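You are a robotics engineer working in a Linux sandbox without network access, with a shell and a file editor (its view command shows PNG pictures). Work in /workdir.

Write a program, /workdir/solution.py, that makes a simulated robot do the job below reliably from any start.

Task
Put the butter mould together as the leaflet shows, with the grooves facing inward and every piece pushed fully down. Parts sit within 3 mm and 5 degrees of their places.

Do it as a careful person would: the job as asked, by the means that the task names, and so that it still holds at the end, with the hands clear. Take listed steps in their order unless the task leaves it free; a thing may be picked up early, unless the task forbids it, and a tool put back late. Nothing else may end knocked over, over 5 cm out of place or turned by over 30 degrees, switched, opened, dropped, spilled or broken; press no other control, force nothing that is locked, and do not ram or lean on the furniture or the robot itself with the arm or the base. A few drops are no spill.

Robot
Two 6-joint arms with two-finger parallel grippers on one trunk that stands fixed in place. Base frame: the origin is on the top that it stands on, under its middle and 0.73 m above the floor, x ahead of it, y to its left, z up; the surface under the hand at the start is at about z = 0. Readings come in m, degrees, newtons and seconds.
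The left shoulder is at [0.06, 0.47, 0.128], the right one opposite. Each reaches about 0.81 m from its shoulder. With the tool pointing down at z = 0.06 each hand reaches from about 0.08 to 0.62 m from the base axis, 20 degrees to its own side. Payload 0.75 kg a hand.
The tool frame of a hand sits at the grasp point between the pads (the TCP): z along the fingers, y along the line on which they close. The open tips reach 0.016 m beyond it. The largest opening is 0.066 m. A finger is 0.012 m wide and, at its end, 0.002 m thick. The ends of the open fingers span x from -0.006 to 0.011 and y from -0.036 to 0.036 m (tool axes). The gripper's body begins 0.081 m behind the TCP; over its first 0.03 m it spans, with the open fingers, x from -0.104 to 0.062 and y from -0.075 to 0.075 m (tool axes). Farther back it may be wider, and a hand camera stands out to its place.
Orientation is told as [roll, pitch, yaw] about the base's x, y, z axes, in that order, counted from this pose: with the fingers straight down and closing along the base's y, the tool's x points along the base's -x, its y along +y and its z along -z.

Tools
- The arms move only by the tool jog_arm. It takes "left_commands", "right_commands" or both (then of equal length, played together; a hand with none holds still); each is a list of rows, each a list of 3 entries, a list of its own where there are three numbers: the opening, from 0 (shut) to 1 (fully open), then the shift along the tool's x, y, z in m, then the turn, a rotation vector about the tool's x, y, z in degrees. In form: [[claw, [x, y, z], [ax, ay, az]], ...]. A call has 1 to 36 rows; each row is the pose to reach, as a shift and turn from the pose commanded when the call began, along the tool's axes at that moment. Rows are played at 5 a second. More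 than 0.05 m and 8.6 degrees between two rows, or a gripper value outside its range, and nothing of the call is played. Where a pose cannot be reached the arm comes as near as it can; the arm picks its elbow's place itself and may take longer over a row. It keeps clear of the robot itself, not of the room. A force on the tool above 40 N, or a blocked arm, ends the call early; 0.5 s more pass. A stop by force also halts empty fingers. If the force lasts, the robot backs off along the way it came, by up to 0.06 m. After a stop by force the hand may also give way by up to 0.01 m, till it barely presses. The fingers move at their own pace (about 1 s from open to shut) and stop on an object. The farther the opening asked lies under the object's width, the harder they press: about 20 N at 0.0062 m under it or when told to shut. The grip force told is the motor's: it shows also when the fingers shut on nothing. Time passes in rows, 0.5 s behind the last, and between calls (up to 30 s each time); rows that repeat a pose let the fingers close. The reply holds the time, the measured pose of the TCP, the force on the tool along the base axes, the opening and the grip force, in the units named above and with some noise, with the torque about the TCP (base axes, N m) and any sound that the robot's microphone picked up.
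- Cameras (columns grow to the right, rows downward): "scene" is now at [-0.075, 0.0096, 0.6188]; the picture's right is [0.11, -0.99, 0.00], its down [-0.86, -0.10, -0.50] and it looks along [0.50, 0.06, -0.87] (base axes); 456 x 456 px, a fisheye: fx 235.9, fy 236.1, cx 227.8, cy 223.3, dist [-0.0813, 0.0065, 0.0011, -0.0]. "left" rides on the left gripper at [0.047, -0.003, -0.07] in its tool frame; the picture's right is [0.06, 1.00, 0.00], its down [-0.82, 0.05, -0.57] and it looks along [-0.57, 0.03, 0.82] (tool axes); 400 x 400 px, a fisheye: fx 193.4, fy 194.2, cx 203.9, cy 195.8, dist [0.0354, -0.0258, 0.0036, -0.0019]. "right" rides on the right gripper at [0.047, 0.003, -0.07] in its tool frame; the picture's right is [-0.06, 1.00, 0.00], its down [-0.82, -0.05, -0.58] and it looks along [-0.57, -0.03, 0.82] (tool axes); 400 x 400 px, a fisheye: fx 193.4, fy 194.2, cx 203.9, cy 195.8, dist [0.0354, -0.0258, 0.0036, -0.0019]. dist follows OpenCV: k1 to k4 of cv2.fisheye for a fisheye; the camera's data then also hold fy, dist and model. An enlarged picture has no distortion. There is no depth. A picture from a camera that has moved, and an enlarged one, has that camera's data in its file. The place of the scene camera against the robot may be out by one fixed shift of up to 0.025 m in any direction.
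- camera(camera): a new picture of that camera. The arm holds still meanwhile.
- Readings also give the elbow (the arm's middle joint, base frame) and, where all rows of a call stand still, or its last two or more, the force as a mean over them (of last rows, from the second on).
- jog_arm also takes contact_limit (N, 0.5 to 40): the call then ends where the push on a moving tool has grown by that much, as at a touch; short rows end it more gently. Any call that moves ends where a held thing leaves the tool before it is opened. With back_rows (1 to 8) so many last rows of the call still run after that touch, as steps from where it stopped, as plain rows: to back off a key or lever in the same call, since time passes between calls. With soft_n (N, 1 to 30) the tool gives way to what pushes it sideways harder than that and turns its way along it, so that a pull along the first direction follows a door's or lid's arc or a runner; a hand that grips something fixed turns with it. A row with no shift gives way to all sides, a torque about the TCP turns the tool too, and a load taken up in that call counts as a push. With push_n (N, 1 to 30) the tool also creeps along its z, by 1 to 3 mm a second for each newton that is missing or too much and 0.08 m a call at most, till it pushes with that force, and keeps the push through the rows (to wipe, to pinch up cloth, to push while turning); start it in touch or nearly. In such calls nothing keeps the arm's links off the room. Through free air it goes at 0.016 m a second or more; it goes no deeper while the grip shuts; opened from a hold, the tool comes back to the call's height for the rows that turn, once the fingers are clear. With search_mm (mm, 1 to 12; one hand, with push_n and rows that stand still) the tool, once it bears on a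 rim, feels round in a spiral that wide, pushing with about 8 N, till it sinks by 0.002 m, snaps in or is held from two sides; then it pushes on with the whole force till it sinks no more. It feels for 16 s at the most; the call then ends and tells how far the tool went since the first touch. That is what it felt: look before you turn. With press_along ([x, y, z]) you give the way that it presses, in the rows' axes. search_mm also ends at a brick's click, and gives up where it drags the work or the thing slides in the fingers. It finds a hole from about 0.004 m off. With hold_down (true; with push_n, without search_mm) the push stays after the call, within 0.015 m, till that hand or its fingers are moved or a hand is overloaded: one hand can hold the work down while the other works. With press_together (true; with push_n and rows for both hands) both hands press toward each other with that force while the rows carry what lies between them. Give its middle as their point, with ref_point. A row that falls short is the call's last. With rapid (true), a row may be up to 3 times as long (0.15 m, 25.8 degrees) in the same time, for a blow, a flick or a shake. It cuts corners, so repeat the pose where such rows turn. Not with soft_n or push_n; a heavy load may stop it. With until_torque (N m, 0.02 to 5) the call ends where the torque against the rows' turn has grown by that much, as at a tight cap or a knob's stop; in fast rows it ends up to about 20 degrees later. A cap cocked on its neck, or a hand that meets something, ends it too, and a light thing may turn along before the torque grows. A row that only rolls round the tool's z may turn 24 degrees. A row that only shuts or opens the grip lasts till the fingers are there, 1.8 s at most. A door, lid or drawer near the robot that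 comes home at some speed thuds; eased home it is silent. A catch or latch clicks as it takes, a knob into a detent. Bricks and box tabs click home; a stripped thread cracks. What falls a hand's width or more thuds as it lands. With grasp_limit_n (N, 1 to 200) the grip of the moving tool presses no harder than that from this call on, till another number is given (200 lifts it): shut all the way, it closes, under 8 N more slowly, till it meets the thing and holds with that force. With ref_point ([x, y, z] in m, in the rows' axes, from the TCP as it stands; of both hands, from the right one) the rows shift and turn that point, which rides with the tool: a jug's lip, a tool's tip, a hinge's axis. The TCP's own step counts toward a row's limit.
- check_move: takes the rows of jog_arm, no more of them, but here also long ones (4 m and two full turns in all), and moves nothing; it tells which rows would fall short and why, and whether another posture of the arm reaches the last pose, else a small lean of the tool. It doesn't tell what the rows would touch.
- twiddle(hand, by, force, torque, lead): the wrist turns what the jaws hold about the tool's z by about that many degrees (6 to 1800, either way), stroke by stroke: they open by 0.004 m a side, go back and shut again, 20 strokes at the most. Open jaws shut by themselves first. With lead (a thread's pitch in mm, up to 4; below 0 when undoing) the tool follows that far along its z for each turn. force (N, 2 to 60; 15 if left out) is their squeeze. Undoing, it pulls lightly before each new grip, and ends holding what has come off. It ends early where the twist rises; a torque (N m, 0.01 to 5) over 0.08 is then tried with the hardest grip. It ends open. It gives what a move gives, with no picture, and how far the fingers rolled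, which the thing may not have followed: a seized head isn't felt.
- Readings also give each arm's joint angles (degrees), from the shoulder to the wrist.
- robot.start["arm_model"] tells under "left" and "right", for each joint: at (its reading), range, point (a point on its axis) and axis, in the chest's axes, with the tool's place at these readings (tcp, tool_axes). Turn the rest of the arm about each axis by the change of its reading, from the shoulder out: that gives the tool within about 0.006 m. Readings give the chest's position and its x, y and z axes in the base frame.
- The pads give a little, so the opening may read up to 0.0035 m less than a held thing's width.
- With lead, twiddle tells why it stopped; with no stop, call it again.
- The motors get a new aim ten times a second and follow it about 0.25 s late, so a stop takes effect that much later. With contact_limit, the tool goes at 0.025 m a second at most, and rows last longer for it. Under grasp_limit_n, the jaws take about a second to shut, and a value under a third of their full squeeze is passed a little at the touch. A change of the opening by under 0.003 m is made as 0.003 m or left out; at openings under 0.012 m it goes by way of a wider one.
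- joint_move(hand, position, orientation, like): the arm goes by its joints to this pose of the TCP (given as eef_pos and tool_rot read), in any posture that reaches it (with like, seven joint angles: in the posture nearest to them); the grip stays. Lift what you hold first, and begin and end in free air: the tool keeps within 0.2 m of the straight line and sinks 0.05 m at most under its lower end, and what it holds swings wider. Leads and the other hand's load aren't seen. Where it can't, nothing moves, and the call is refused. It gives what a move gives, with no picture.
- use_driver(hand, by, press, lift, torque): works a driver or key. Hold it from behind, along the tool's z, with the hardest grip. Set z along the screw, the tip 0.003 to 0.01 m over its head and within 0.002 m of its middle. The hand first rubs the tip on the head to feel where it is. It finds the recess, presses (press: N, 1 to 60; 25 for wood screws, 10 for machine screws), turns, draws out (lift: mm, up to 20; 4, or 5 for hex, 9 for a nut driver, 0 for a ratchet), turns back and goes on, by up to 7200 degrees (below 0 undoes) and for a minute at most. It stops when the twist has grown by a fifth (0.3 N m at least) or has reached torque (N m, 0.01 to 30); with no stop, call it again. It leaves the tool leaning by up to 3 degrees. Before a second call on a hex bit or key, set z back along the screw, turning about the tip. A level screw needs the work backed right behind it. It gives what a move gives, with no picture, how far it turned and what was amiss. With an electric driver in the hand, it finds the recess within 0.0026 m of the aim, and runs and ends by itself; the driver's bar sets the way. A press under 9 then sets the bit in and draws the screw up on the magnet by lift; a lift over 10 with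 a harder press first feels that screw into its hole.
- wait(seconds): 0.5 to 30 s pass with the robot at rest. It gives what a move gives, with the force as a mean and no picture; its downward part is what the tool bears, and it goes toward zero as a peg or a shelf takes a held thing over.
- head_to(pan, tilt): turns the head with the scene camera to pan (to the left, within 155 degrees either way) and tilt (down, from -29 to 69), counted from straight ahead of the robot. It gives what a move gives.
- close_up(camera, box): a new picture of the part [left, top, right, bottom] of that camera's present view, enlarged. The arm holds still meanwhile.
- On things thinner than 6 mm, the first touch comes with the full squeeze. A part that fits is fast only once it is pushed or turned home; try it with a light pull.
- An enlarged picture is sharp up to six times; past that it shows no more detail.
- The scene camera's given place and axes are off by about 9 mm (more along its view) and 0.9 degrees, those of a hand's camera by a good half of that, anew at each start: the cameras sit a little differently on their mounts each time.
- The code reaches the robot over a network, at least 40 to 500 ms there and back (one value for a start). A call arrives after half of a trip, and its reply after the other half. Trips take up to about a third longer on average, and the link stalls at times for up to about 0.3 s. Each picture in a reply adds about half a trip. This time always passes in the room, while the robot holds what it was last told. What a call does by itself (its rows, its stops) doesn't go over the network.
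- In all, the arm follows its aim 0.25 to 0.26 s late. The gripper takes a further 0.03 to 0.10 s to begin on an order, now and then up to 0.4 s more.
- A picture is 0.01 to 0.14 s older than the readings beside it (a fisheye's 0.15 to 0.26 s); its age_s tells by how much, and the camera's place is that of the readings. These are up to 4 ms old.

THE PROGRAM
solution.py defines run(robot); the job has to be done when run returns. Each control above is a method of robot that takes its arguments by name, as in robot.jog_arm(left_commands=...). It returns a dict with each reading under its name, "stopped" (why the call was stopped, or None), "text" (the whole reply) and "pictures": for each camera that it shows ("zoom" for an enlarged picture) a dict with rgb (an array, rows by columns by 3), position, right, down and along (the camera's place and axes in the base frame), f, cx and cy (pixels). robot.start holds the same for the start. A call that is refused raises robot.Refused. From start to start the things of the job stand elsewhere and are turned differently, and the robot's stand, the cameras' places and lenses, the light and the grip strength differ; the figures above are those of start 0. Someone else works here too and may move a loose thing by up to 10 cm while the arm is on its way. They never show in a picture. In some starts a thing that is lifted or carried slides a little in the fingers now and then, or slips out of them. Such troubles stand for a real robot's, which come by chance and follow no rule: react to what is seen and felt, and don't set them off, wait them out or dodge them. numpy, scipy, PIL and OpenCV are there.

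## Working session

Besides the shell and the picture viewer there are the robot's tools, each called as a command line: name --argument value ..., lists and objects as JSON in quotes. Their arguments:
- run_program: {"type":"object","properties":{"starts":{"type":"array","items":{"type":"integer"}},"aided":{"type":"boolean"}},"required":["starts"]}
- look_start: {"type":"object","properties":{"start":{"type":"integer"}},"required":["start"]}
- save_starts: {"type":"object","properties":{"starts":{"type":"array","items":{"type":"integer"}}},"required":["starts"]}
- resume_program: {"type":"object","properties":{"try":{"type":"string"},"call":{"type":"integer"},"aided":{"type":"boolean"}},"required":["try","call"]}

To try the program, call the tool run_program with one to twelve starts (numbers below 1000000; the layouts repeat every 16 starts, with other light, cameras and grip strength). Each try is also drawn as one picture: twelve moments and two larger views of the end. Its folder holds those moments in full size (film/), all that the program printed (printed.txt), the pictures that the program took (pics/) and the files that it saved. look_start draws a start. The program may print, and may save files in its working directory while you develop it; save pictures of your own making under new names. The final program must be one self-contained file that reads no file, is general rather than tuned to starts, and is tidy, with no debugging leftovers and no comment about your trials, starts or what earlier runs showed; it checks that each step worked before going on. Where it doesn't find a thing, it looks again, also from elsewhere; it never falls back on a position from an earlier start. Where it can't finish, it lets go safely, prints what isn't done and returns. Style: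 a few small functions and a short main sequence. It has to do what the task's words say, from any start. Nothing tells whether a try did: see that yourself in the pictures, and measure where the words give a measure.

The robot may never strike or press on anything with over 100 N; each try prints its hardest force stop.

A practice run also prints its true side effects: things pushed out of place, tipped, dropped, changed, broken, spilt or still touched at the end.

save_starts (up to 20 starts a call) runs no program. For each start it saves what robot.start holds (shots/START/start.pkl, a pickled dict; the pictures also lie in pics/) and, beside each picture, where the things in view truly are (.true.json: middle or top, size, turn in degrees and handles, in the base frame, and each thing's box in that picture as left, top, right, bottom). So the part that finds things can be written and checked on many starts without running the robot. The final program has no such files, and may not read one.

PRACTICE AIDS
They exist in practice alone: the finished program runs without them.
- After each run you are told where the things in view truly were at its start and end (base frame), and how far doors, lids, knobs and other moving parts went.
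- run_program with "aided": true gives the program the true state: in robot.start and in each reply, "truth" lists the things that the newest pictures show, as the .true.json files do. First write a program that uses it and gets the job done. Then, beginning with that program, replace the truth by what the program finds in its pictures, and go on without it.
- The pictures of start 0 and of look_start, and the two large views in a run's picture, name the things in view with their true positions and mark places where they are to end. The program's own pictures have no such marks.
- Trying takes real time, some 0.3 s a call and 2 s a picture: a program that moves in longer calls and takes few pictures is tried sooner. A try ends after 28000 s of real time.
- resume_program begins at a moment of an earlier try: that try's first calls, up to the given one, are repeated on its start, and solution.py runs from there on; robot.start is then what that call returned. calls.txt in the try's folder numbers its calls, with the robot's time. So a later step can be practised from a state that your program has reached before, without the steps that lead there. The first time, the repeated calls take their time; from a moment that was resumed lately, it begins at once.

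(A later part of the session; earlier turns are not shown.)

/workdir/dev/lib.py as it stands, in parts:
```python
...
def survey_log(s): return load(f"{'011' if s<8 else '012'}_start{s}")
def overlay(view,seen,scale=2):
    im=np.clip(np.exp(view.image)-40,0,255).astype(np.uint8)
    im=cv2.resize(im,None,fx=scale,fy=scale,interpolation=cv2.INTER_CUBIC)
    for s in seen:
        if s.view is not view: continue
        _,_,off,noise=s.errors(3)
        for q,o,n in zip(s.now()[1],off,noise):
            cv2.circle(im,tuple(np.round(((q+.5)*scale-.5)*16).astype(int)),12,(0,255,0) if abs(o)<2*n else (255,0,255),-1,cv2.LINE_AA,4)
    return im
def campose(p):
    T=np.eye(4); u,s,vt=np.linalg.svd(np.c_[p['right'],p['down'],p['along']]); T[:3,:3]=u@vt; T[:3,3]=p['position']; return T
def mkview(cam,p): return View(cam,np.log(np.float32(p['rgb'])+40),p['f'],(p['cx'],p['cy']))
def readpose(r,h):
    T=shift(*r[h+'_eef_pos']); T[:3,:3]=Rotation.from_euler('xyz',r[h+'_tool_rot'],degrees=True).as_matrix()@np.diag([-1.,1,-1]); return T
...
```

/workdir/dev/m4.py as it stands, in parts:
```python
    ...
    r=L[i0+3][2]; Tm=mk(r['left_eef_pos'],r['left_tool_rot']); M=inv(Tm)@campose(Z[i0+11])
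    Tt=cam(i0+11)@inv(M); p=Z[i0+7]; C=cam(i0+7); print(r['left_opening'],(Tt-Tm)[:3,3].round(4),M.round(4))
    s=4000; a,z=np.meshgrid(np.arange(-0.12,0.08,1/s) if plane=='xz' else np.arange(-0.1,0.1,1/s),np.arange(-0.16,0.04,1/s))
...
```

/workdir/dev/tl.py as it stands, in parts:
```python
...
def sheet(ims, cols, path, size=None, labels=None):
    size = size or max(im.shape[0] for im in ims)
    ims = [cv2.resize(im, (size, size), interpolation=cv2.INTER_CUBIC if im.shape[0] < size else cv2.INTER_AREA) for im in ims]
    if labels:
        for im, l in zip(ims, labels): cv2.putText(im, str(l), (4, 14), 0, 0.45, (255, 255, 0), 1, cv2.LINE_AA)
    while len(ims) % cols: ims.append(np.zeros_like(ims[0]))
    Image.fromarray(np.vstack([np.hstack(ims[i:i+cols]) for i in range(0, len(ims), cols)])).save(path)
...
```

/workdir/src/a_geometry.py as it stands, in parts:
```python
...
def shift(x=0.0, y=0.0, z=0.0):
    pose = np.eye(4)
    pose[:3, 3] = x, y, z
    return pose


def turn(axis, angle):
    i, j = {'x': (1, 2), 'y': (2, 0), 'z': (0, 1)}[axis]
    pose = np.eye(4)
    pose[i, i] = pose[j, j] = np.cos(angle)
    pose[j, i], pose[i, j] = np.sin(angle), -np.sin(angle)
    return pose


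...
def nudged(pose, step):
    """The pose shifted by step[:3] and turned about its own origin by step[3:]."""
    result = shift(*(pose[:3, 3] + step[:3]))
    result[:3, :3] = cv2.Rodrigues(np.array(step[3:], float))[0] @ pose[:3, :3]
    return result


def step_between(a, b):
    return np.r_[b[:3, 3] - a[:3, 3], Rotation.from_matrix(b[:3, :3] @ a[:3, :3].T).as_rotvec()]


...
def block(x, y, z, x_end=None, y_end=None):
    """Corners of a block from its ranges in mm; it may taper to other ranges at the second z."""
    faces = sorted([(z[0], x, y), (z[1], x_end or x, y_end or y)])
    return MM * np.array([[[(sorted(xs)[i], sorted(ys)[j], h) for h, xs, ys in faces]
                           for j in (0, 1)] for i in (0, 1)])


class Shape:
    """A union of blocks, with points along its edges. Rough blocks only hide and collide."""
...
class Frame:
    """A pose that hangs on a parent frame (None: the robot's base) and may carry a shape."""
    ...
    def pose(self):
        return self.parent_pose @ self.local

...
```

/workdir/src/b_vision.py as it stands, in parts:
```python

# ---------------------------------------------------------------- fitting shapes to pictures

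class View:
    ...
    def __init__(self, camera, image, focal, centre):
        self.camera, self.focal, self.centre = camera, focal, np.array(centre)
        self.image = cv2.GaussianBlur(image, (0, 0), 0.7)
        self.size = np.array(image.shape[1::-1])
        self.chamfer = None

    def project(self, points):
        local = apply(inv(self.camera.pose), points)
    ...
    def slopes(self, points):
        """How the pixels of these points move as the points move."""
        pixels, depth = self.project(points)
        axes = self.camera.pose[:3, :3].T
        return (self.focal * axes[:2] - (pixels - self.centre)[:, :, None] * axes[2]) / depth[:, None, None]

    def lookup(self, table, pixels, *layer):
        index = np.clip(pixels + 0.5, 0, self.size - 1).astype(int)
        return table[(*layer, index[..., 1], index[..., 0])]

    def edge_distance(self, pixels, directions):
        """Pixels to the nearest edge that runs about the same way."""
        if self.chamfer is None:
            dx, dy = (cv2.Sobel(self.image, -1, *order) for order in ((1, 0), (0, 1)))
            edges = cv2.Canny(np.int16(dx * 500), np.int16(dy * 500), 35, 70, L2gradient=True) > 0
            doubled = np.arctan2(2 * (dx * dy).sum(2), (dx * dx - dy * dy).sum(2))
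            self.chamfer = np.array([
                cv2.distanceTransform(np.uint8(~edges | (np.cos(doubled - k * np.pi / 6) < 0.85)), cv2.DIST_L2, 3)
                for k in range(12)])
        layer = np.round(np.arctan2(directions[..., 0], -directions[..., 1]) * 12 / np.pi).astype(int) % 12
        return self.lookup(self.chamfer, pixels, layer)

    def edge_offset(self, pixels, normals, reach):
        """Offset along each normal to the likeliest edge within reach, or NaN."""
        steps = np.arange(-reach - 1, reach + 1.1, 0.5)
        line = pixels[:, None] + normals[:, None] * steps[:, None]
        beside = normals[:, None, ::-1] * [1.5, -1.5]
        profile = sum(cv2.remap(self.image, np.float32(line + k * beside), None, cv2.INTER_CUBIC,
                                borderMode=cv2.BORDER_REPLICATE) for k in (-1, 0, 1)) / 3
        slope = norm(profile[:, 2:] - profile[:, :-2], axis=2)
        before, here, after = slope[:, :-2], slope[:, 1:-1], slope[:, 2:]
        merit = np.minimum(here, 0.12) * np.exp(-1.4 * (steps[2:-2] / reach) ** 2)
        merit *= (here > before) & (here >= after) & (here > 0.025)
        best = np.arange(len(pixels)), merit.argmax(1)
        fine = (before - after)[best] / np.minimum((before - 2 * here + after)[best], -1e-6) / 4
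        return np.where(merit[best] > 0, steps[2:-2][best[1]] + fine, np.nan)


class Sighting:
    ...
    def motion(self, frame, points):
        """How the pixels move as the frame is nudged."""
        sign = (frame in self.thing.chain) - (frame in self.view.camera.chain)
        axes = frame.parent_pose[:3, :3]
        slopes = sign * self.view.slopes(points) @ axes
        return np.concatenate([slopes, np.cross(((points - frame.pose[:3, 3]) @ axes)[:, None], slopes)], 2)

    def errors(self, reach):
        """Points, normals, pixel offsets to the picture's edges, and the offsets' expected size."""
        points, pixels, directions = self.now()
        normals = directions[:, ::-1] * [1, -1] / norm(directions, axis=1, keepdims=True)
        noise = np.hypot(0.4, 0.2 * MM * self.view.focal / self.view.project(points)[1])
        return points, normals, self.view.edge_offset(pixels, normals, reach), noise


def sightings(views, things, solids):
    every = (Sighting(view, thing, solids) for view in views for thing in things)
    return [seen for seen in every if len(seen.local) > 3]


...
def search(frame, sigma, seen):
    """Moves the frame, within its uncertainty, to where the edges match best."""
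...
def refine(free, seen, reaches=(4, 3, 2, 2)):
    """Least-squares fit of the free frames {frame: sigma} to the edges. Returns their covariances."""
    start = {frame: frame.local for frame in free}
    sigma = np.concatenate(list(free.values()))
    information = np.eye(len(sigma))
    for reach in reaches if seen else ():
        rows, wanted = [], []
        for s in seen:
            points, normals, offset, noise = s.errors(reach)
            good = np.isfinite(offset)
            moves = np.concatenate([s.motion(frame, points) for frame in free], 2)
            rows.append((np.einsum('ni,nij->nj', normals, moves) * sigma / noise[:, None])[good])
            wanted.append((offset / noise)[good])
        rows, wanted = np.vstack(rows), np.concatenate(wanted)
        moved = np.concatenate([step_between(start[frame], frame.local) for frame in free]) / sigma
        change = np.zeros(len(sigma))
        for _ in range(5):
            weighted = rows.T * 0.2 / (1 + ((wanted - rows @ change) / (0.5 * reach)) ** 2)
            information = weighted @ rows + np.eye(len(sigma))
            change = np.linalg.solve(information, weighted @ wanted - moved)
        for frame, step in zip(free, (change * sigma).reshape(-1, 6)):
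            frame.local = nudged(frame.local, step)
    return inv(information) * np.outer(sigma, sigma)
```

View /tmp/a.png

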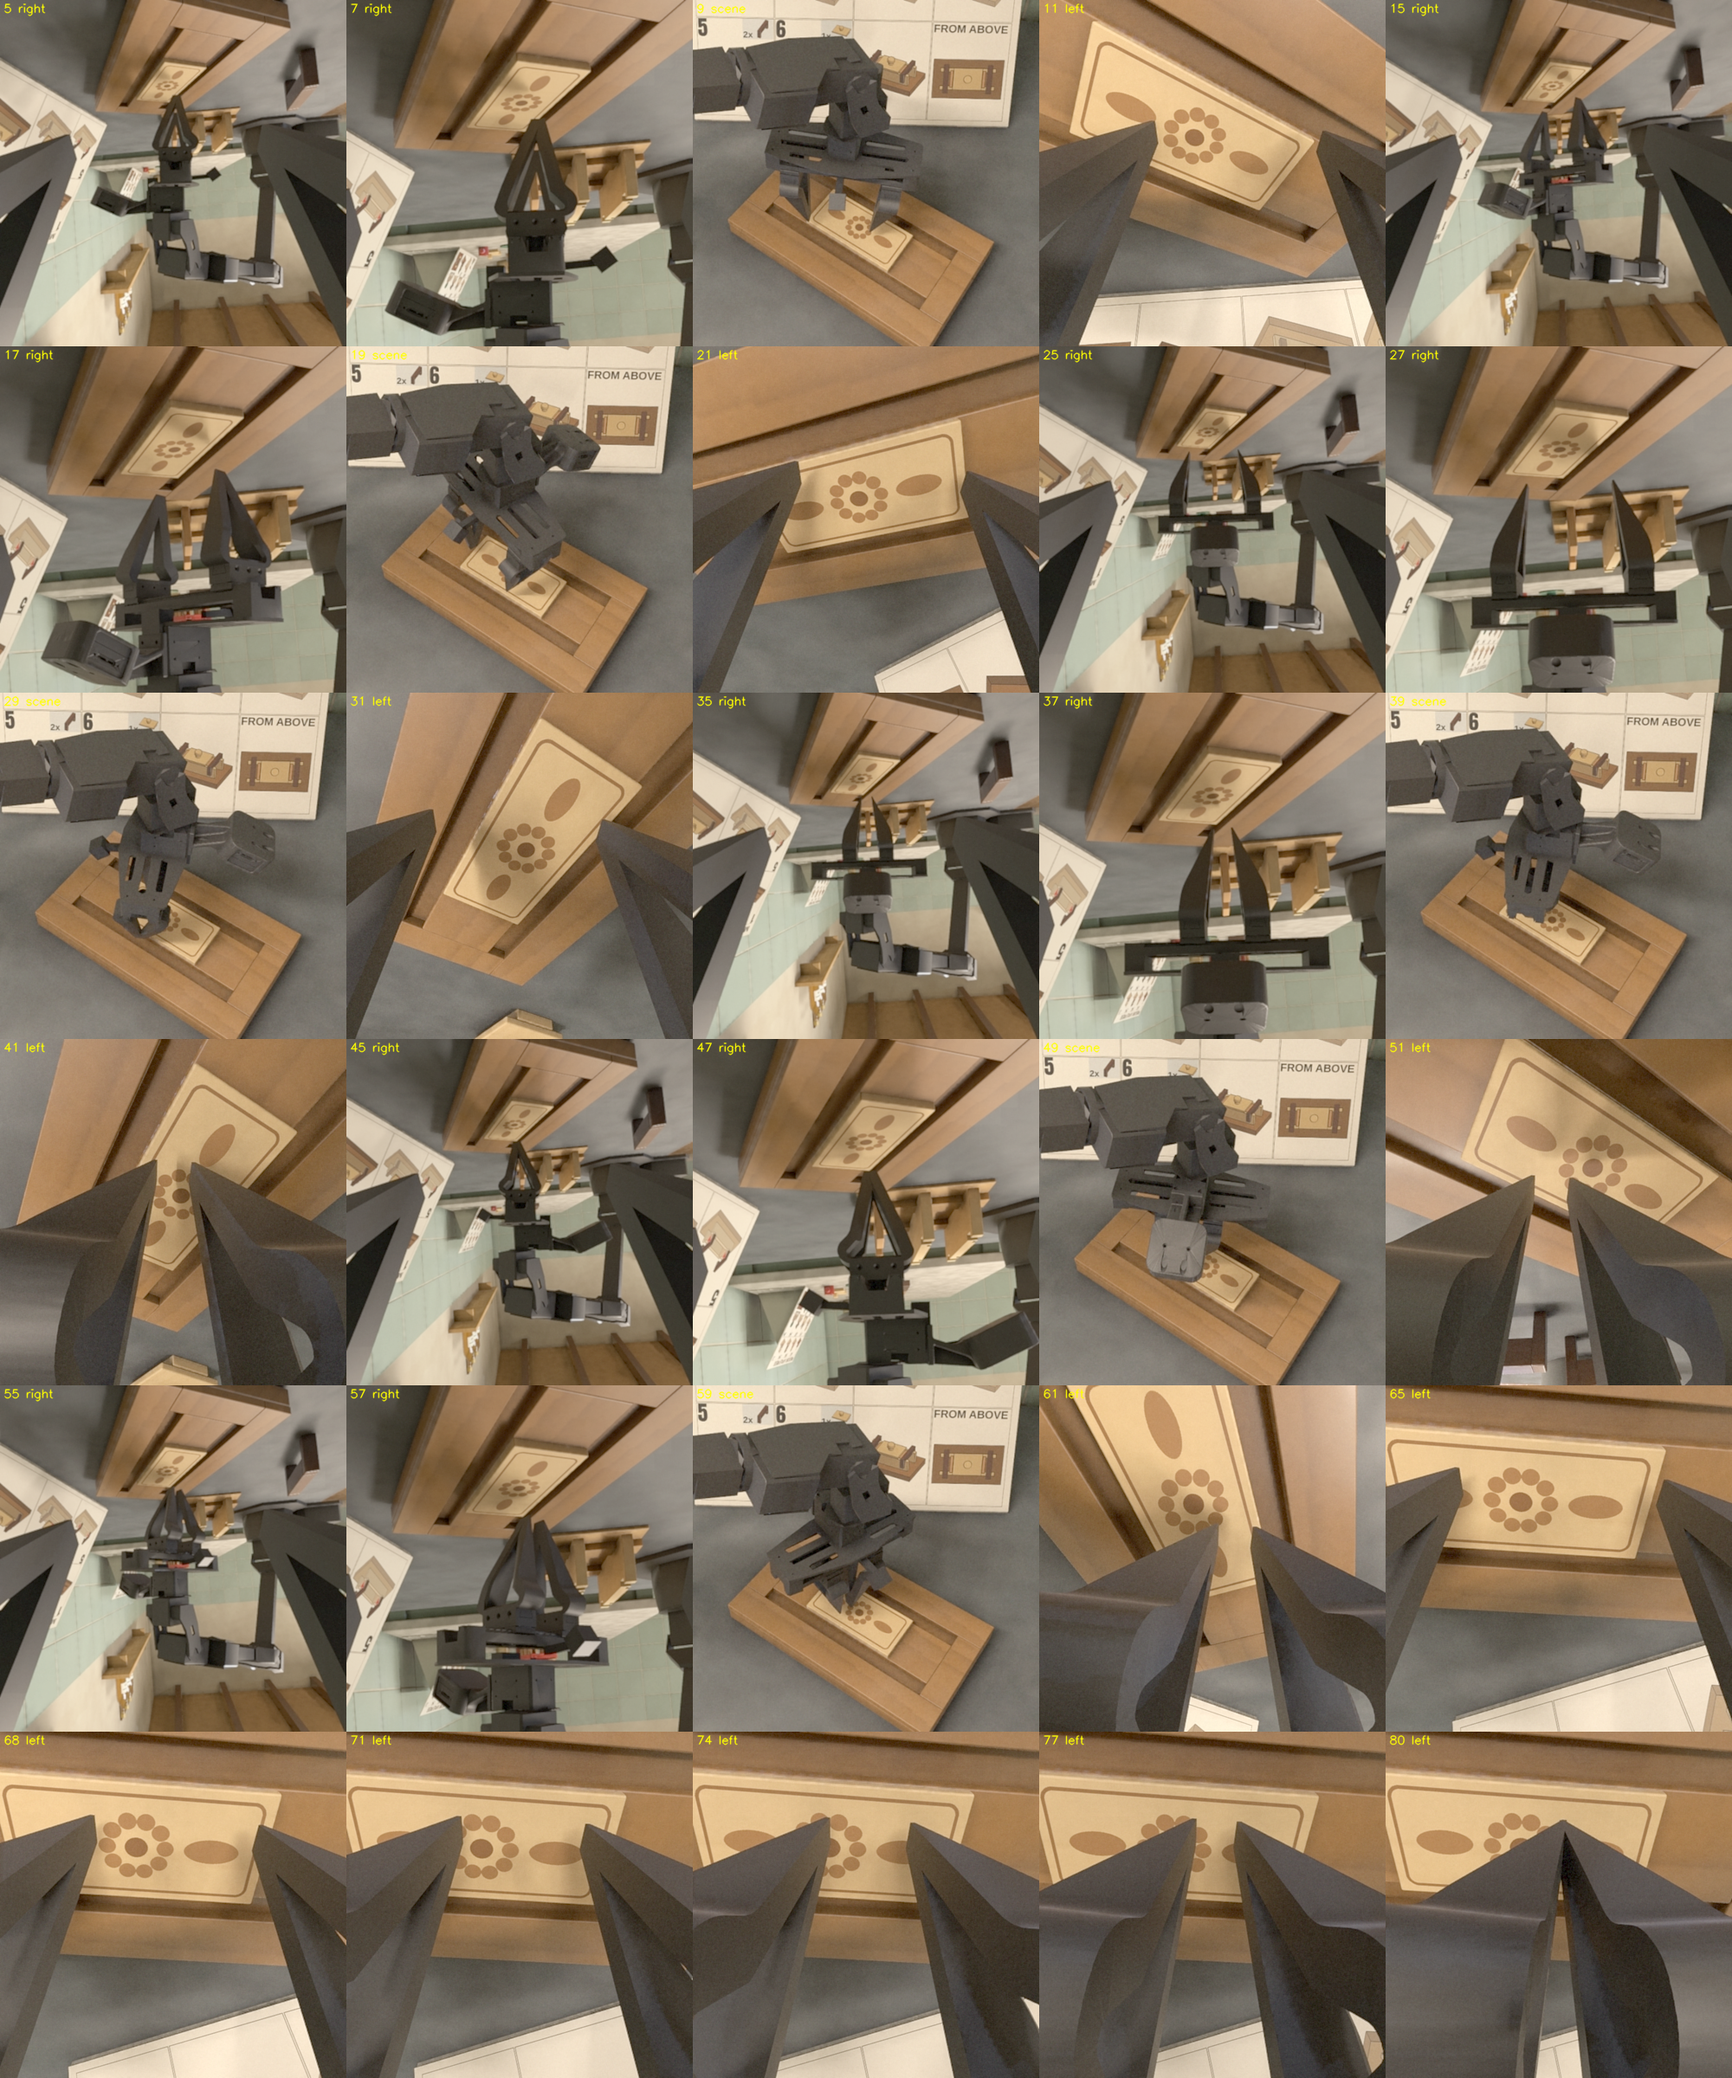

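```bash
cd /workdir/src; python - <<'E'
import re
s=open('b_vision.py').read()
s=s.replace("dx, dy = (cv2.Sobel(self.image, -1, *order) for order in ((1, 0), (0, 1)))","dx, dy = (cv2.Sobel(self.image, -1, *order) / (self.image + 40) for order in ((1, 0), (0, 1)))")
s=s.replace("slope = norm(profile[:, 2:] - profile[:, :-2], axis=2)","slope = norm(profile[:, 2:] - profile[:, :-2], axis=2) / (profile.mean((1, 2)) + 40)[:, None]")
s=s.replace("cv2.GaussianBlur(image, (0, 0), 0.7)","cv2.GaussianBlur(np.float32(image), (0, 0), 0.7)")
open('b_vision.py','w').write(s)
s=open('../dev/lib.py').read()
s=s.replace("np.clip(np.exp(view.image)-40,0,255)","(255*(np.clip(view.image,0,255)/255)**0.75)").replace("np.log(np.float32(p['rgb'])+40)","p['rgb']")
open('../dev/lib.py','w').write(s)
E
cd ../dev; cat > t2.py <<'E'
from lib import *
sets=[]
for s in range(16):
    log=survey_log(s)
    for h,idx in (('left',((12,15),(16,17))),('right',((20,23),(24,25)))):
        hand=Frame('hand'); p=log[idx[0][1]][2]['pictures']['zoom']; H=readpose(log[idx[0][0]][2],h)
        cam=Frame('cam',inv(H)@campose(p),hand); cam.nom=cam.local.copy()
        sets.append((s,h,cam,[(mkview(cam,log[j][2]['pictures']['zoom']),log[i][2][h+'_opening']) for i,j in idx]))
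def fshape(t): return Shape([block((-t[0],t[0]),(t[1],t[2]),(t[6],-20),(-t[3],t[3]),(t[4],t[5]))],spacing=1*MM)
th=np.array([5,0.5,2.5,18,2.5,19,15.]); 
def seen_of(cam,views,sh):
    out=[]
    for v,o in views:
        fs=[Frame('f',turn('z',a)@shift(0,o/2,0),cam.parent,sh) for a in (0,np.pi)]
        out+=sightings([v],fs,fs)
    return out
def corners(t): return block((-t[0],t[0]),(t[1],t[2]),(t[6],-20),(-t[3],t[3]),(t[4],t[5]))
def bary(t,P):
    c=corners(t); w=(P[:,2]-c[0,0,0,2])/(c[0,0,1,2]-c[0,0,0,2])
    lo=c[0,0,0]*(1-w[:,None])+c[0,0,1]*w[:,None]; hi=c[1,1,0]*(1-w[:,None])+c[1,1,1]*w[:,None]
    return np.c_[(P[:,:2]-lo[:,:2])/(hi-lo)[:,:2],w]
def unb(t,b):
    c=corners(t); w=b[:,2:]; lo=c[0,0,0]*(1-w)+c[0,0,1]*w; hi=c[1,1,0]*(1-w)+c[1,1,1]*w
    return lo+(hi-lo)*np.c_[b[:,:2],0*w]
sig=np.r_[[3*MM]*3,[0.5*DEG]*3]
for it,reach in enumerate((12,10,8,6,4,3,3,3,2,2)):
    sh=fshape(th); A=[];b=[];n=len(sets)
    for k,(s,h,cam,views) in enumerate(sets):
        seen=seen_of(cam,views,sh)
        if it in(0,3): cam.local=cam.nom.copy(); search(cam,sig,seen); seen=seen_of(cam,views,sh)
        for q in seen:
            P,N,off,noise=q.errors(reach); g=np.isfinite(off); B=bary(th,q.local)
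            J=np.zeros((len(P),7+6*n)); sl=np.einsum('ni,nij->nj',N,q.view.slopes(P))@q.thing.pose[:3,:3]
            for j in range(7): J[:,j]=((unb(th+np.eye(7)[j]*.01,B)-unb(th,B))/.01*sl).sum(1)
            J[:,7+6*k:13+6*k]=np.einsum('ni,nij->nj',N,q.motion(cam,P))*sig
            A.append(J[g]);b.append(off[g])
    A=np.vstack(A);b=np.concatenate(b); x=np.zeros(A.shape[1])
    mv=np.r_[np.zeros(7),np.concatenate([step_between(c.nom,c.local)/sig for _,_,c,_ in sets])]; pr=np.r_[[0.05]*7,np.ones(6*n)]
    for _ in range(5):
        w=.2/(1+((b-A@x)/(.3*reach))**2); x=np.linalg.solve((A.T*w)@A+np.diag(pr),(A.T*w)@b-mv)
    th+=x[:7]
    for k,(s,h,cam,views) in enumerate(sets): cam.local=nudged(cam.local,x[7+6*k:13+6*k]*sig)
    print(th,np.median(abs(b)))
D=np.array([step_between(c.nom,c.local)/np.repeat([MM,DEG],3) for _,_,c,_ in sets]); print(D.round(1)); print(D.mean(0),D.std(0))
ims=[]
for s,h,cam,views in sets[:6]:
    seen=seen_of(cam,views,fshape(th)); ims+=[overlay(v,seen,1) for v,o in views]
sheet(ims,4,'/tmp/a.png',400)
E
python t2.py
```

```text
[ 4.831  0.298 -4.86  17.291  2.612 18.894 16.225] 2.7261391803622246
[ 5.027 -7.553 -4.566 16.964  2.789 18.905 16.29 ] 3.4815031979233027
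[ 5.269 -7.491 -9.608 16.858  2.936 18.994 16.134] 2.781629353761673
[ 5.404 -8.951 -9.607 16.848  2.872 18.928 16.036] 1.9858228219673038
[ 5.469 -9.672 -9.587 16.854  2.868 18.895 16.1  ] 1.4116041287779808
[ 5.478 -9.655 -9.584 16.861  2.872 18.875 16.096] 1.1136903390288353
[ 5.483 -9.648 -9.615 16.87   2.865 18.861 16.028] 1.0935551524162292
[ 5.51  -9.648 -9.891 16.872  2.865 18.853 15.983] 1.0823776051402092
[ 5.506 -9.702 -9.831 16.907  2.878 18.89  16.002] 0.8618863821029663
[ 5.502 -9.731 -9.794 16.93   2.892 18.904 16.034] 0.8468535840511322
[[ -2.   -1.6  -1.8  -0.    0.2   0.2]
 [ -0.7   3.2   0.    0.1  -0.1  -0.2]
 [ -2.3   1.   -2.1   0.3  -0.2  -0.4]
 [  1.1  -5.9  -0.8   0.3   0.2   0.1]
 [ -3.2   4.9   0.1   0.   -0.2  -0.4]
 [ -1.7   5.7   2.8  -0.3  -0.    0.1]
 [  1.    4.8  -1.9  -0.4  -0.4   0. ]
 [ -4.4   6.5  -0.9  -0.4  -0.2   0.2]
 [ -2.6  -0.5   0.9   0.2  -0.1   0. ]
 [ -1.4  -5.5  -2.5   0.4  -0.1   0.1]
 [  3.2   1.8   2.2   0.    0.2  -0.2]
 [  0.9  -3.    1.8   0.3   0.2   0.2]
 [  1.9   0.4   1.   -0.1  -0.1  -0.2]
 [  1.4  -2.3  -0.8   0.3  -0.1   0.4]
 [ -4.1   3.7   0.4  -0.4  -0.1   0.3]
 [ -4.4   4.2  -0.6  -0.2  -0.3  -0.1]
 [  1.   -0.7   2.3   0.1   0.1  -0.3]
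 [  3.6   3.3  -0.3   0.1  -0.2  -0.3]
 [  2.5  -4.4   2.9   0.3  -0.    0.1]
 [ -4.   -5.2   0.6   0.1   0.1   0.1]
 [ -2.5  -6.4  -6.2   0.3  -0.    0.1]
 [ -4.8   1.    0.9  -0.3  -0.2   0.1]
 [  1.5  -2.6  -1.3   0.2  -0.4  -0.2]
 [ -9.2  -2.5  -2.6  -0.3   0.2   1. ]
 [ -2.7   1.1  -0.7  -0.4  -0.1   0.4]
 [ -3.1   2.8  -4.8  -0.2  -0.8   0.1]
 [ -3.2  -2.4  -2.5  -0.   -0.3   0. ]
 [ -2.3   3.3  -0.5  -0.1  -0.3   0.1]
 [ -3.4   1.2   0.2  -0.1  -0.5  -0.5]
 [  0.5  -2.3  -2.4  -0.    0.    0.4]
 [  0.7  -1.3   1.3   0.2  -0.1   0.2]
 [-10.    3.6  -8.6  -0.5   0.8   1. ]]
[-1.655  0.181 -0.75  -0.025 -0.085  0.081] [3.147 3.569 2.455 0.26  0.264 0.33 ]
```

View /tmp/a.png

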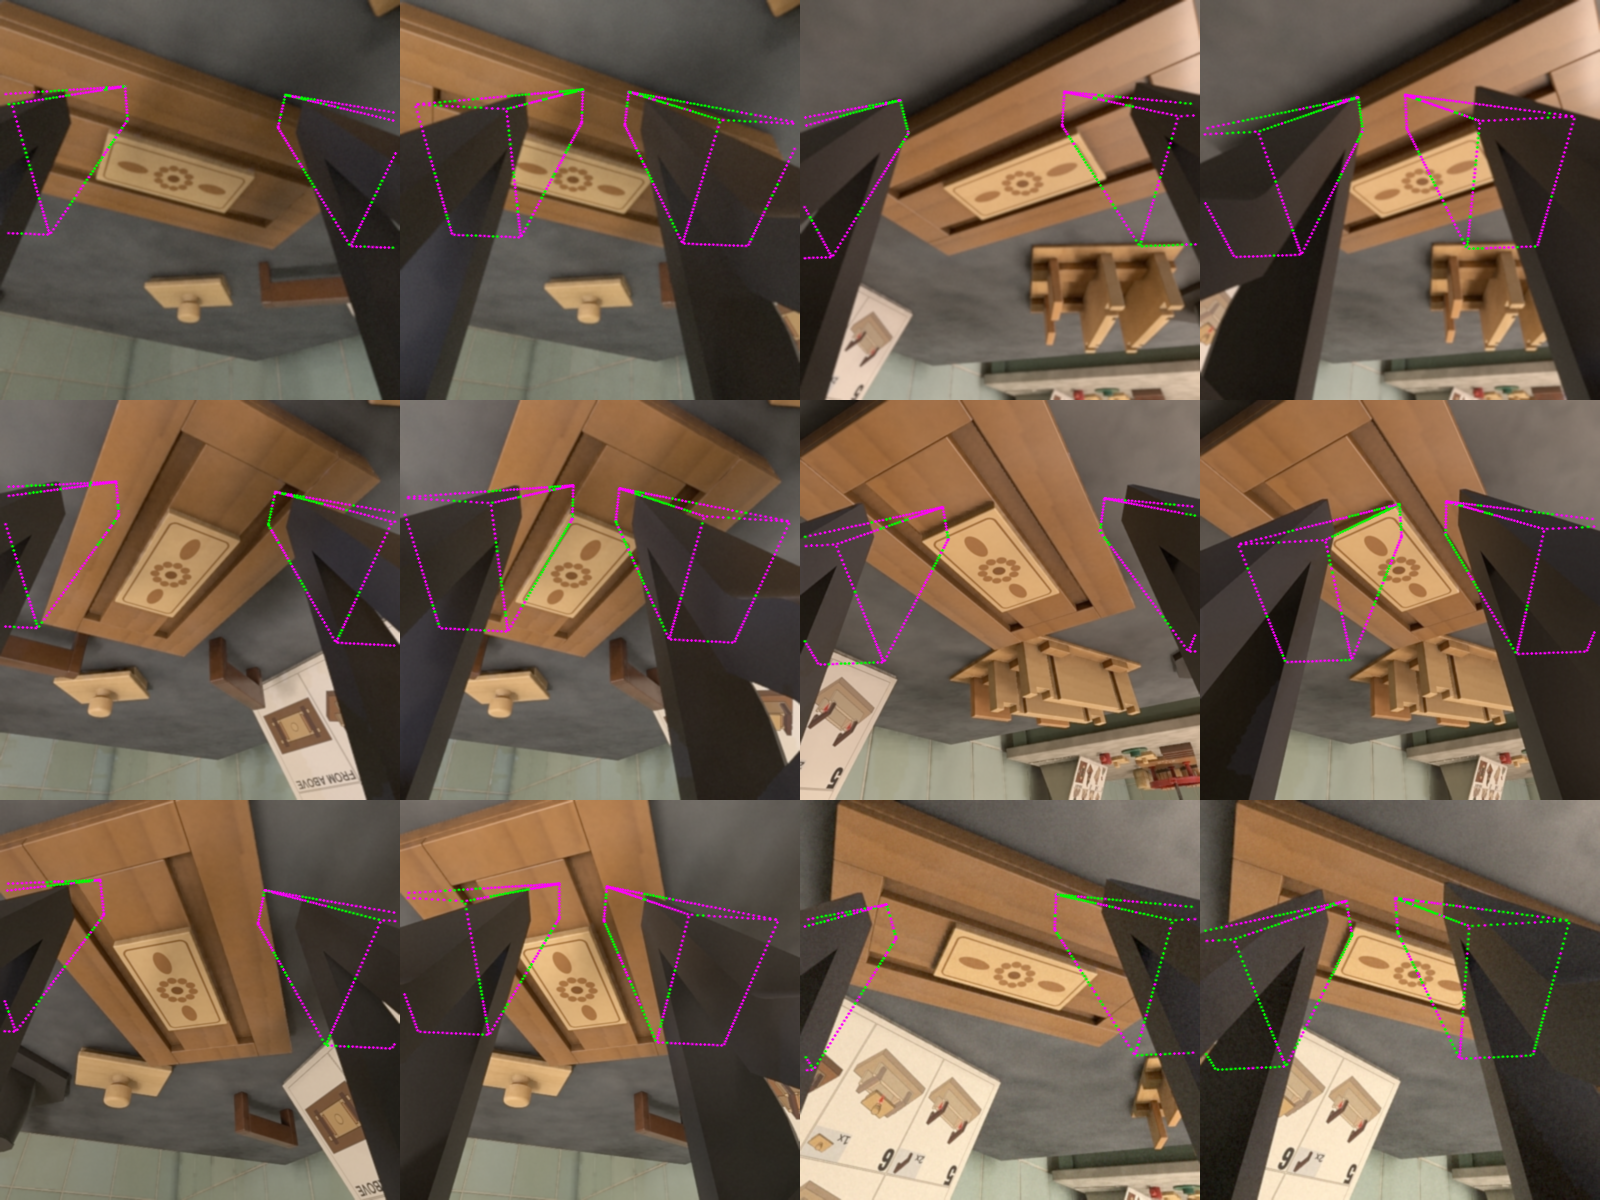

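```bash
cd /workdir/dev; cat > s4.py <<'E'
from lib import *
for s in range(16):
    log=survey_log(s); o=[]
    for j in (6,14,22):
        v=mkview(None,log[j][2]['pictures']['zoom'])
        g=np.hypot(*(norm(cv2.Sobel(v.image,-1,*order),axis=2)/8 for order in ((1,0),(0,1))))
        px=RANDOM.uniform(10,390,(3000,2)); n=np.tile([1.,0],(3000,1))
        o.append('%.2f %.2f fp %.2f |'%(np.percentile(g,25),np.percentile(g,50),(abs(v.edge_offset(px,n,3))<1).mean()))
    print(s,*o)
E
python s4.py
```

```text
0 1.36 2.07 fp 0.18 | 0.86 1.35 fp 0.09 | 0.75 1.50 fp 0.12 |
1 0.84 1.35 fp 0.09 | 0.72 1.22 fp 0.11 | 0.73 1.42 fp 0.16 |
2 0.79 1.35 fp 0.09 | 0.69 1.21 fp 0.11 | 1.64 2.54 fp 0.24 |
3 1.32 1.99 fp 0.12 | 1.17 1.84 fp 0.15 | 0.74 1.54 fp 0.13 |
4 0.84 1.42 fp 0.10 | 0.83 1.35 fp 0.12 | 0.67 1.28 fp 0.11 |
5 1.22 1.92 fp 0.10 | 1.42 2.20 fp 0.26 | 1.02 1.83 fp 0.13 |
6 1.53 2.29 fp 0.18 | 1.13 1.73 fp 0.22 | 1.55 2.44 fp 0.22 |
7 0.72 1.14 fp 0.06 | 1.09 1.73 fp 0.14 | 0.92 1.68 fp 0.16 |
8 0.88 1.41 fp 0.09 | 0.93 1.45 fp 0.15 | 1.15 1.78 fp 0.18 |
9 0.93 1.46 fp 0.06 | 0.84 1.36 fp 0.11 | 1.65 2.55 fp 0.26 |
10 0.95 1.58 fp 0.10 | 0.82 1.38 fp 0.06 | 0.93 1.73 fp 0.12 |
11 1.29 1.98 fp 0.13 | 0.91 1.46 fp 0.13 | 1.53 2.47 fp 0.22 |
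12 1.09 1.68 fp 0.15 | 0.96 1.53 fp 0.12 | 0.94 2.05 fp 0.16 |
13 1.70 2.58 fp 0.17 | 0.74 1.34 fp 0.10 | 1.75 2.76 fp 0.30 |
14 0.88 1.39 fp 0.08 | 1.44 2.17 fp 0.26 | 1.22 1.98 fp 0.19 |
15 1.10 1.69 fp 0.10 | 0.94 1.47 fp 0.15 | 0.65 1.23 fp 0.09 |
```

```bash
cd /workdir/src; python - <<'E'
s=open('b_vision.py').read()
s=s.replace("""        self.chamfer = None

    def project""","""        self.grain = np.percentile(norm(np.diff(self.image[::4], axis=1), axis=2), 40)
        self.chamfer = None

    def project""")
s=s.replace("cv2.Sobel(self.image, -1, *order) / (self.image + 40) for","cv2.Sobel(self.image, -1, *order) / self.contrast(self.image) for")
s=s.replace("np.int16(dx * 500), np.int16(dy * 500), 35, 70,","np.int16(dx * 10), np.int16(dy * 10), 40, 70,")
s=s.replace("/ (profile.mean((1, 2)) + 40)[:, None]","/ self.contrast(profile.mean((1, 2)))[:, None]")
s=s.replace("np.minimum(here, 0.12)","np.minimum(here, 4)").replace("(here > 0.025)","(here > 1)")
s=s.replace("""    def lookup(""","""    def contrast(self, brightness):
        \"\"\"The least change per pixel that counts as an edge.\"\"\"
        return np.maximum(0.025 * (brightness + 40), 2.6 * self.grain)

    def lookup(""")
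open('b_vision.py','w').write(s)
E
cd ../dev; python s4.py | head -8; python - <<'E'
s=open('t2.py').read()
s=s.replace("def fshape(t): return Shape([block((-t[0],t[0]),(t[1],t[2]),(t[6],-20),(-t[3],t[3]),(t[4],t[5]))],spacing=1*MM)",
'''def fshape(t):
    sh=Shape([corners(t)],spacing=1*MM); c=corners(t)
    segs=[(c[1,1,0],c[1,1,1],40),(c[0,0,0],c[0,0,1],40),(c[0,0,1],c[1,0,1],20)]
    sh.points=np.vstack([np.linspace(a,b,n+2)[1:-1] for a,b,n in segs]); sh.tangents=np.vstack([np.tile((b-a)/norm(b-a),(n,1)) for a,b,n in segs]); return sh''')
s=s.replace("pr=np.r_[[0.05]*7","pr=np.r_[[.3,.3,30,.3,.3,.3,100]").replace("[5,0.5,2.5,18,2.5,19,15.]","[5,0.5,2.5,18,2.5,17,16.]").replace("(12,10,8,6,4,3,3,3,2,2)","(6,6,6,6,4,3,3,3,2,2)").replace("print(D.round(1));","")
s=s.replace("sets[:6]","sets[4:10]")
open('t2.py','w').write(s)
E
python t2.py
```

```text
0 1.36 2.07 fp 0.14 | 0.86 1.35 fp 0.08 | 0.75 1.50 fp 0.10 |
1 0.84 1.35 fp 0.09 | 0.72 1.22 fp 0.10 | 0.73 1.42 fp 0.15 |
2 0.79 1.35 fp 0.09 | 0.69 1.21 fp 0.11 | 1.64 2.54 fp 0.12 |
3 1.32 1.99 fp 0.09 | 1.17 1.84 fp 0.11 | 0.74 1.54 fp 0.13 |
4 0.84 1.42 fp 0.10 | 0.83 1.35 fp 0.12 | 0.67 1.28 fp 0.10 |
5 1.22 1.92 fp 0.10 | 1.42 2.20 fp 0.14 | 1.02 1.83 fp 0.11 |
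6 1.53 2.29 fp 0.10 | 1.13 1.73 fp 0.12 | 1.55 2.44 fp 0.11 |
7 0.72 1.14 fp 0.06 | 1.09 1.73 fp 0.11 | 0.92 1.68 fp 0.15 |
[ 5.349  0.079  2.271 17.792  3.613 22.271 15.975] 1.0350234266370535
[ 5.187  0.142  1.883 17.518  3.861 22.892 15.964] 0.3681899905204773
[ 5.065  0.151  1.403 17.39   3.955 22.166 15.959] 0.3641533777117729
[ 4.967  0.111  0.91  17.354  3.964 20.566 15.943] 0.7835557460784912
[ 5.018  0.078  0.576 17.391  3.808 18.05  15.928] 0.30857060849666595
[ 5.059  0.051  0.362 17.459  3.709 16.157 15.909] 0.2538527846336365
[ 5.087  0.046  0.175 17.492  3.68  14.728 15.89 ] 0.22522582113742828
[ 5.101  0.045 -0.002 17.498  3.663 13.561 15.87 ] 0.2191488891839981
[ 5.2   -1.292  0.031 17.542  3.555 12.779 15.85 ] 0.24777689576148987
[ 5.083 -0.841 -0.085 17.23   3.967 12.908 15.869] 0.9963369669858366
[-2.904  1.134 -0.549  0.036 -0.105  0.017] [2.723 2.86  3.519 0.216 0.28  0.235]
```

View /tmp/a.png

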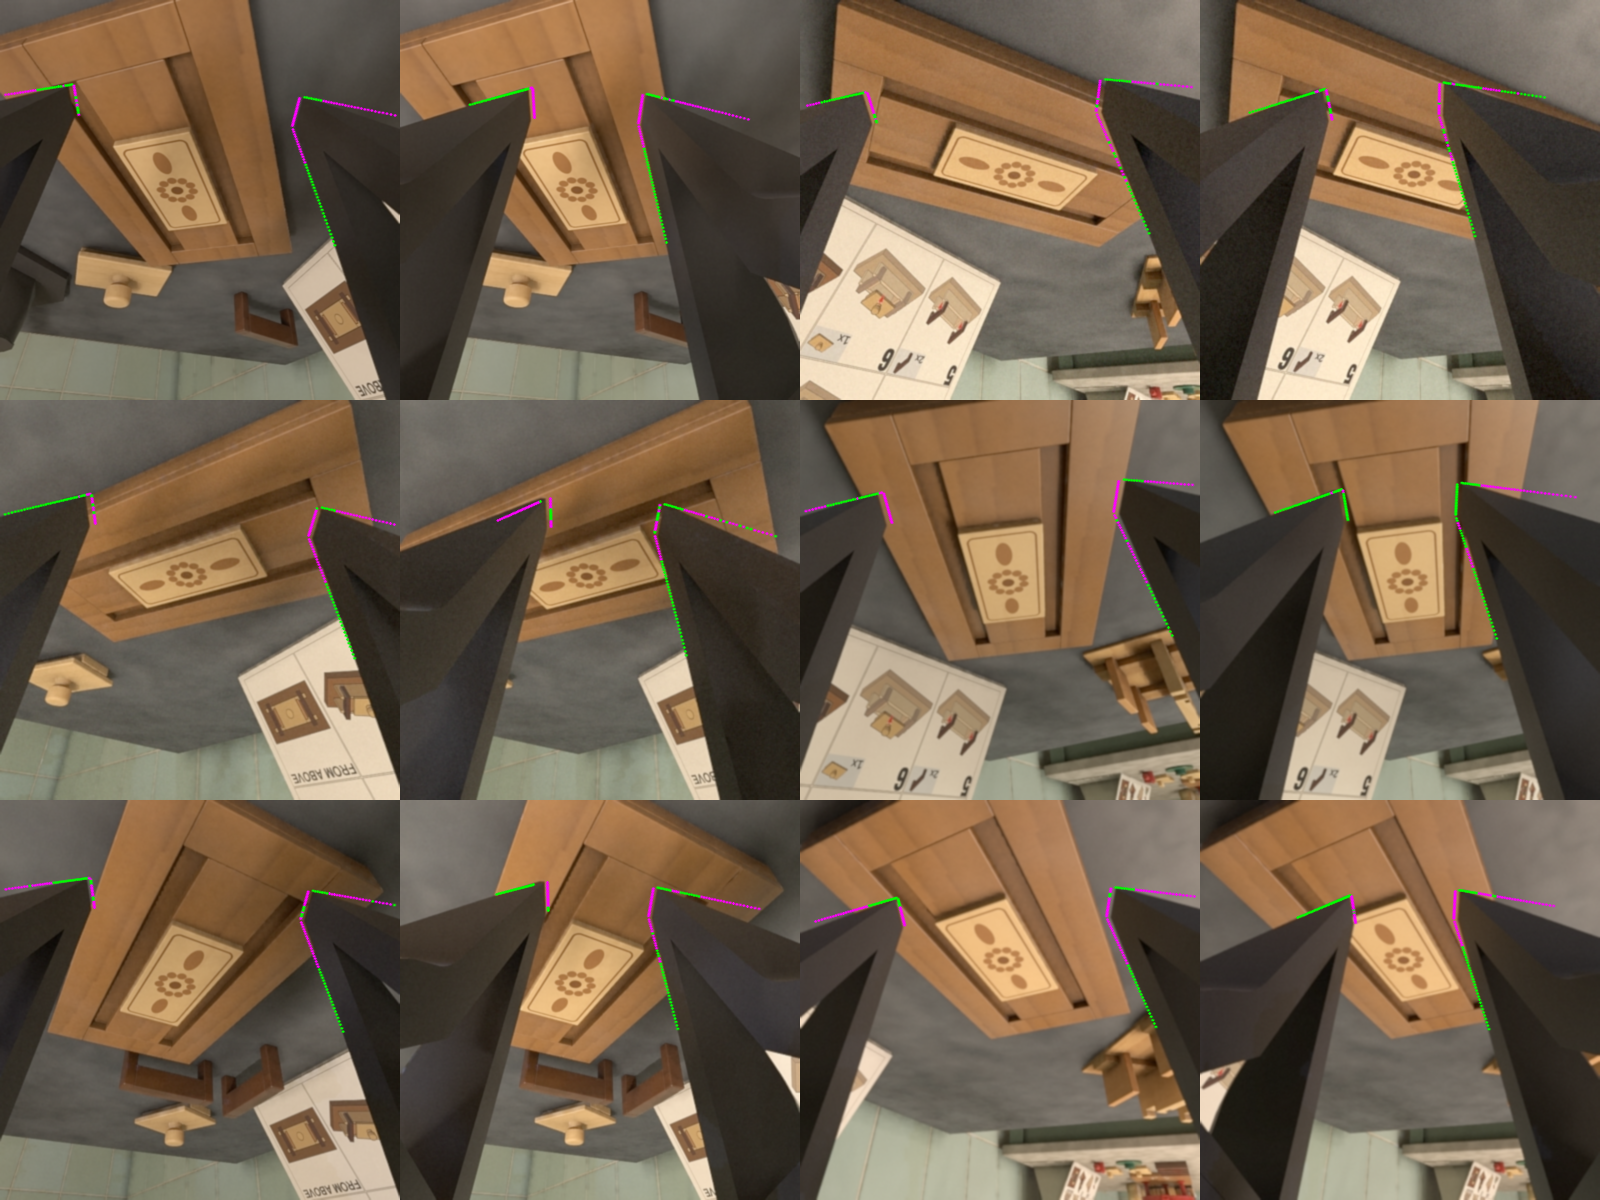

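```bash
cd /workdir/dev; python - <<'E'
s=open('t2.py').read()
s=s.replace("turn('z',a)@shift(0,o/2,0),cam.parent,sh) for a in (0,np.pi)]","np.diag([1.,a,1,1])@shift(0,o/2,0),cam.parent,sh) for a in (1,-1)]").replace("[5,0.5,2.5,18,2.5,17,16.]","[5,0.1,2.1,17.5,3.5,19,16.]").replace("print(D.mean(0)","print(D.round(1)[:12]);print(D.mean(0)")
open('t2.py','w').write(s)
E
python t2.py
```

```text
[ 4.643 -0.04   2.088 17.666  3.623 19.425 15.965] 0.7804605662822723
[ 4.535 -0.018  2.127 17.236  3.533 20.359 15.936] 0.22707727551460266
[ 4.501  0.01   2.196 16.878  3.45  19.894 15.912] 0.19861961156129837
[ 4.526  0.023  2.293 16.719  3.408 17.453 15.89 ] 0.6937854811549187
[ 4.564  0.033  2.428 16.68   3.385 14.907 15.87 ] 0.20995719730854034
[ 4.593  0.031  2.564 16.757  3.395 12.896 15.85 ] 0.18525995314121246
[ 4.631  0.044  2.734 16.648  3.357 11.648 15.83 ] 0.18006712198257446
[ 4.682  0.069  2.99  16.419  3.284 10.218 15.813] 0.19007940590381622
[ 4.706  0.087  3.289 16.254  3.225  9.351 15.798] 0.20862679928541183
[ 4.719  0.134  3.574 15.7    3.069 10.589 15.786] 0.20412011444568634
[[-1.2  3.6  2.6 -0.4 -0.2  0.3]
 [-1.6 -5.8 -0.5  0.2 -0.3  0.5]
 [-1.8  5.1  0.6 -0.2 -0.6 -0.5]
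 [-5.8  1.5  9.  -0.3 -0.3  0.7]
 [-1.4  3.   0.7 -0.6 -0.3  0.2]
 [-4.1  2.7  1.   0.1 -0.4 -0.1]
 [-0.7 -2.3  2.6 -0.  -0.1 -0.2]
 [-5.3 -0.6  3.3  0.1 -0.6 -0.3]
 [-1.6 -1.3 -3.3 -0.2 -0.7 -0.1]
 [ 1.4 -1.  -6.3  0.4 -0.3 -0. ]
 [ 2.  -0.3 -2.5 -0.  -0.3 -0.1]
 [-4.7  5.2  2.2 -0.4 -0.5 -0.5]]
[-2.156  0.697  0.337 -0.132 -0.334 -0.03 ] [3.161 2.748 4.795 0.294 0.243 0.318]
```

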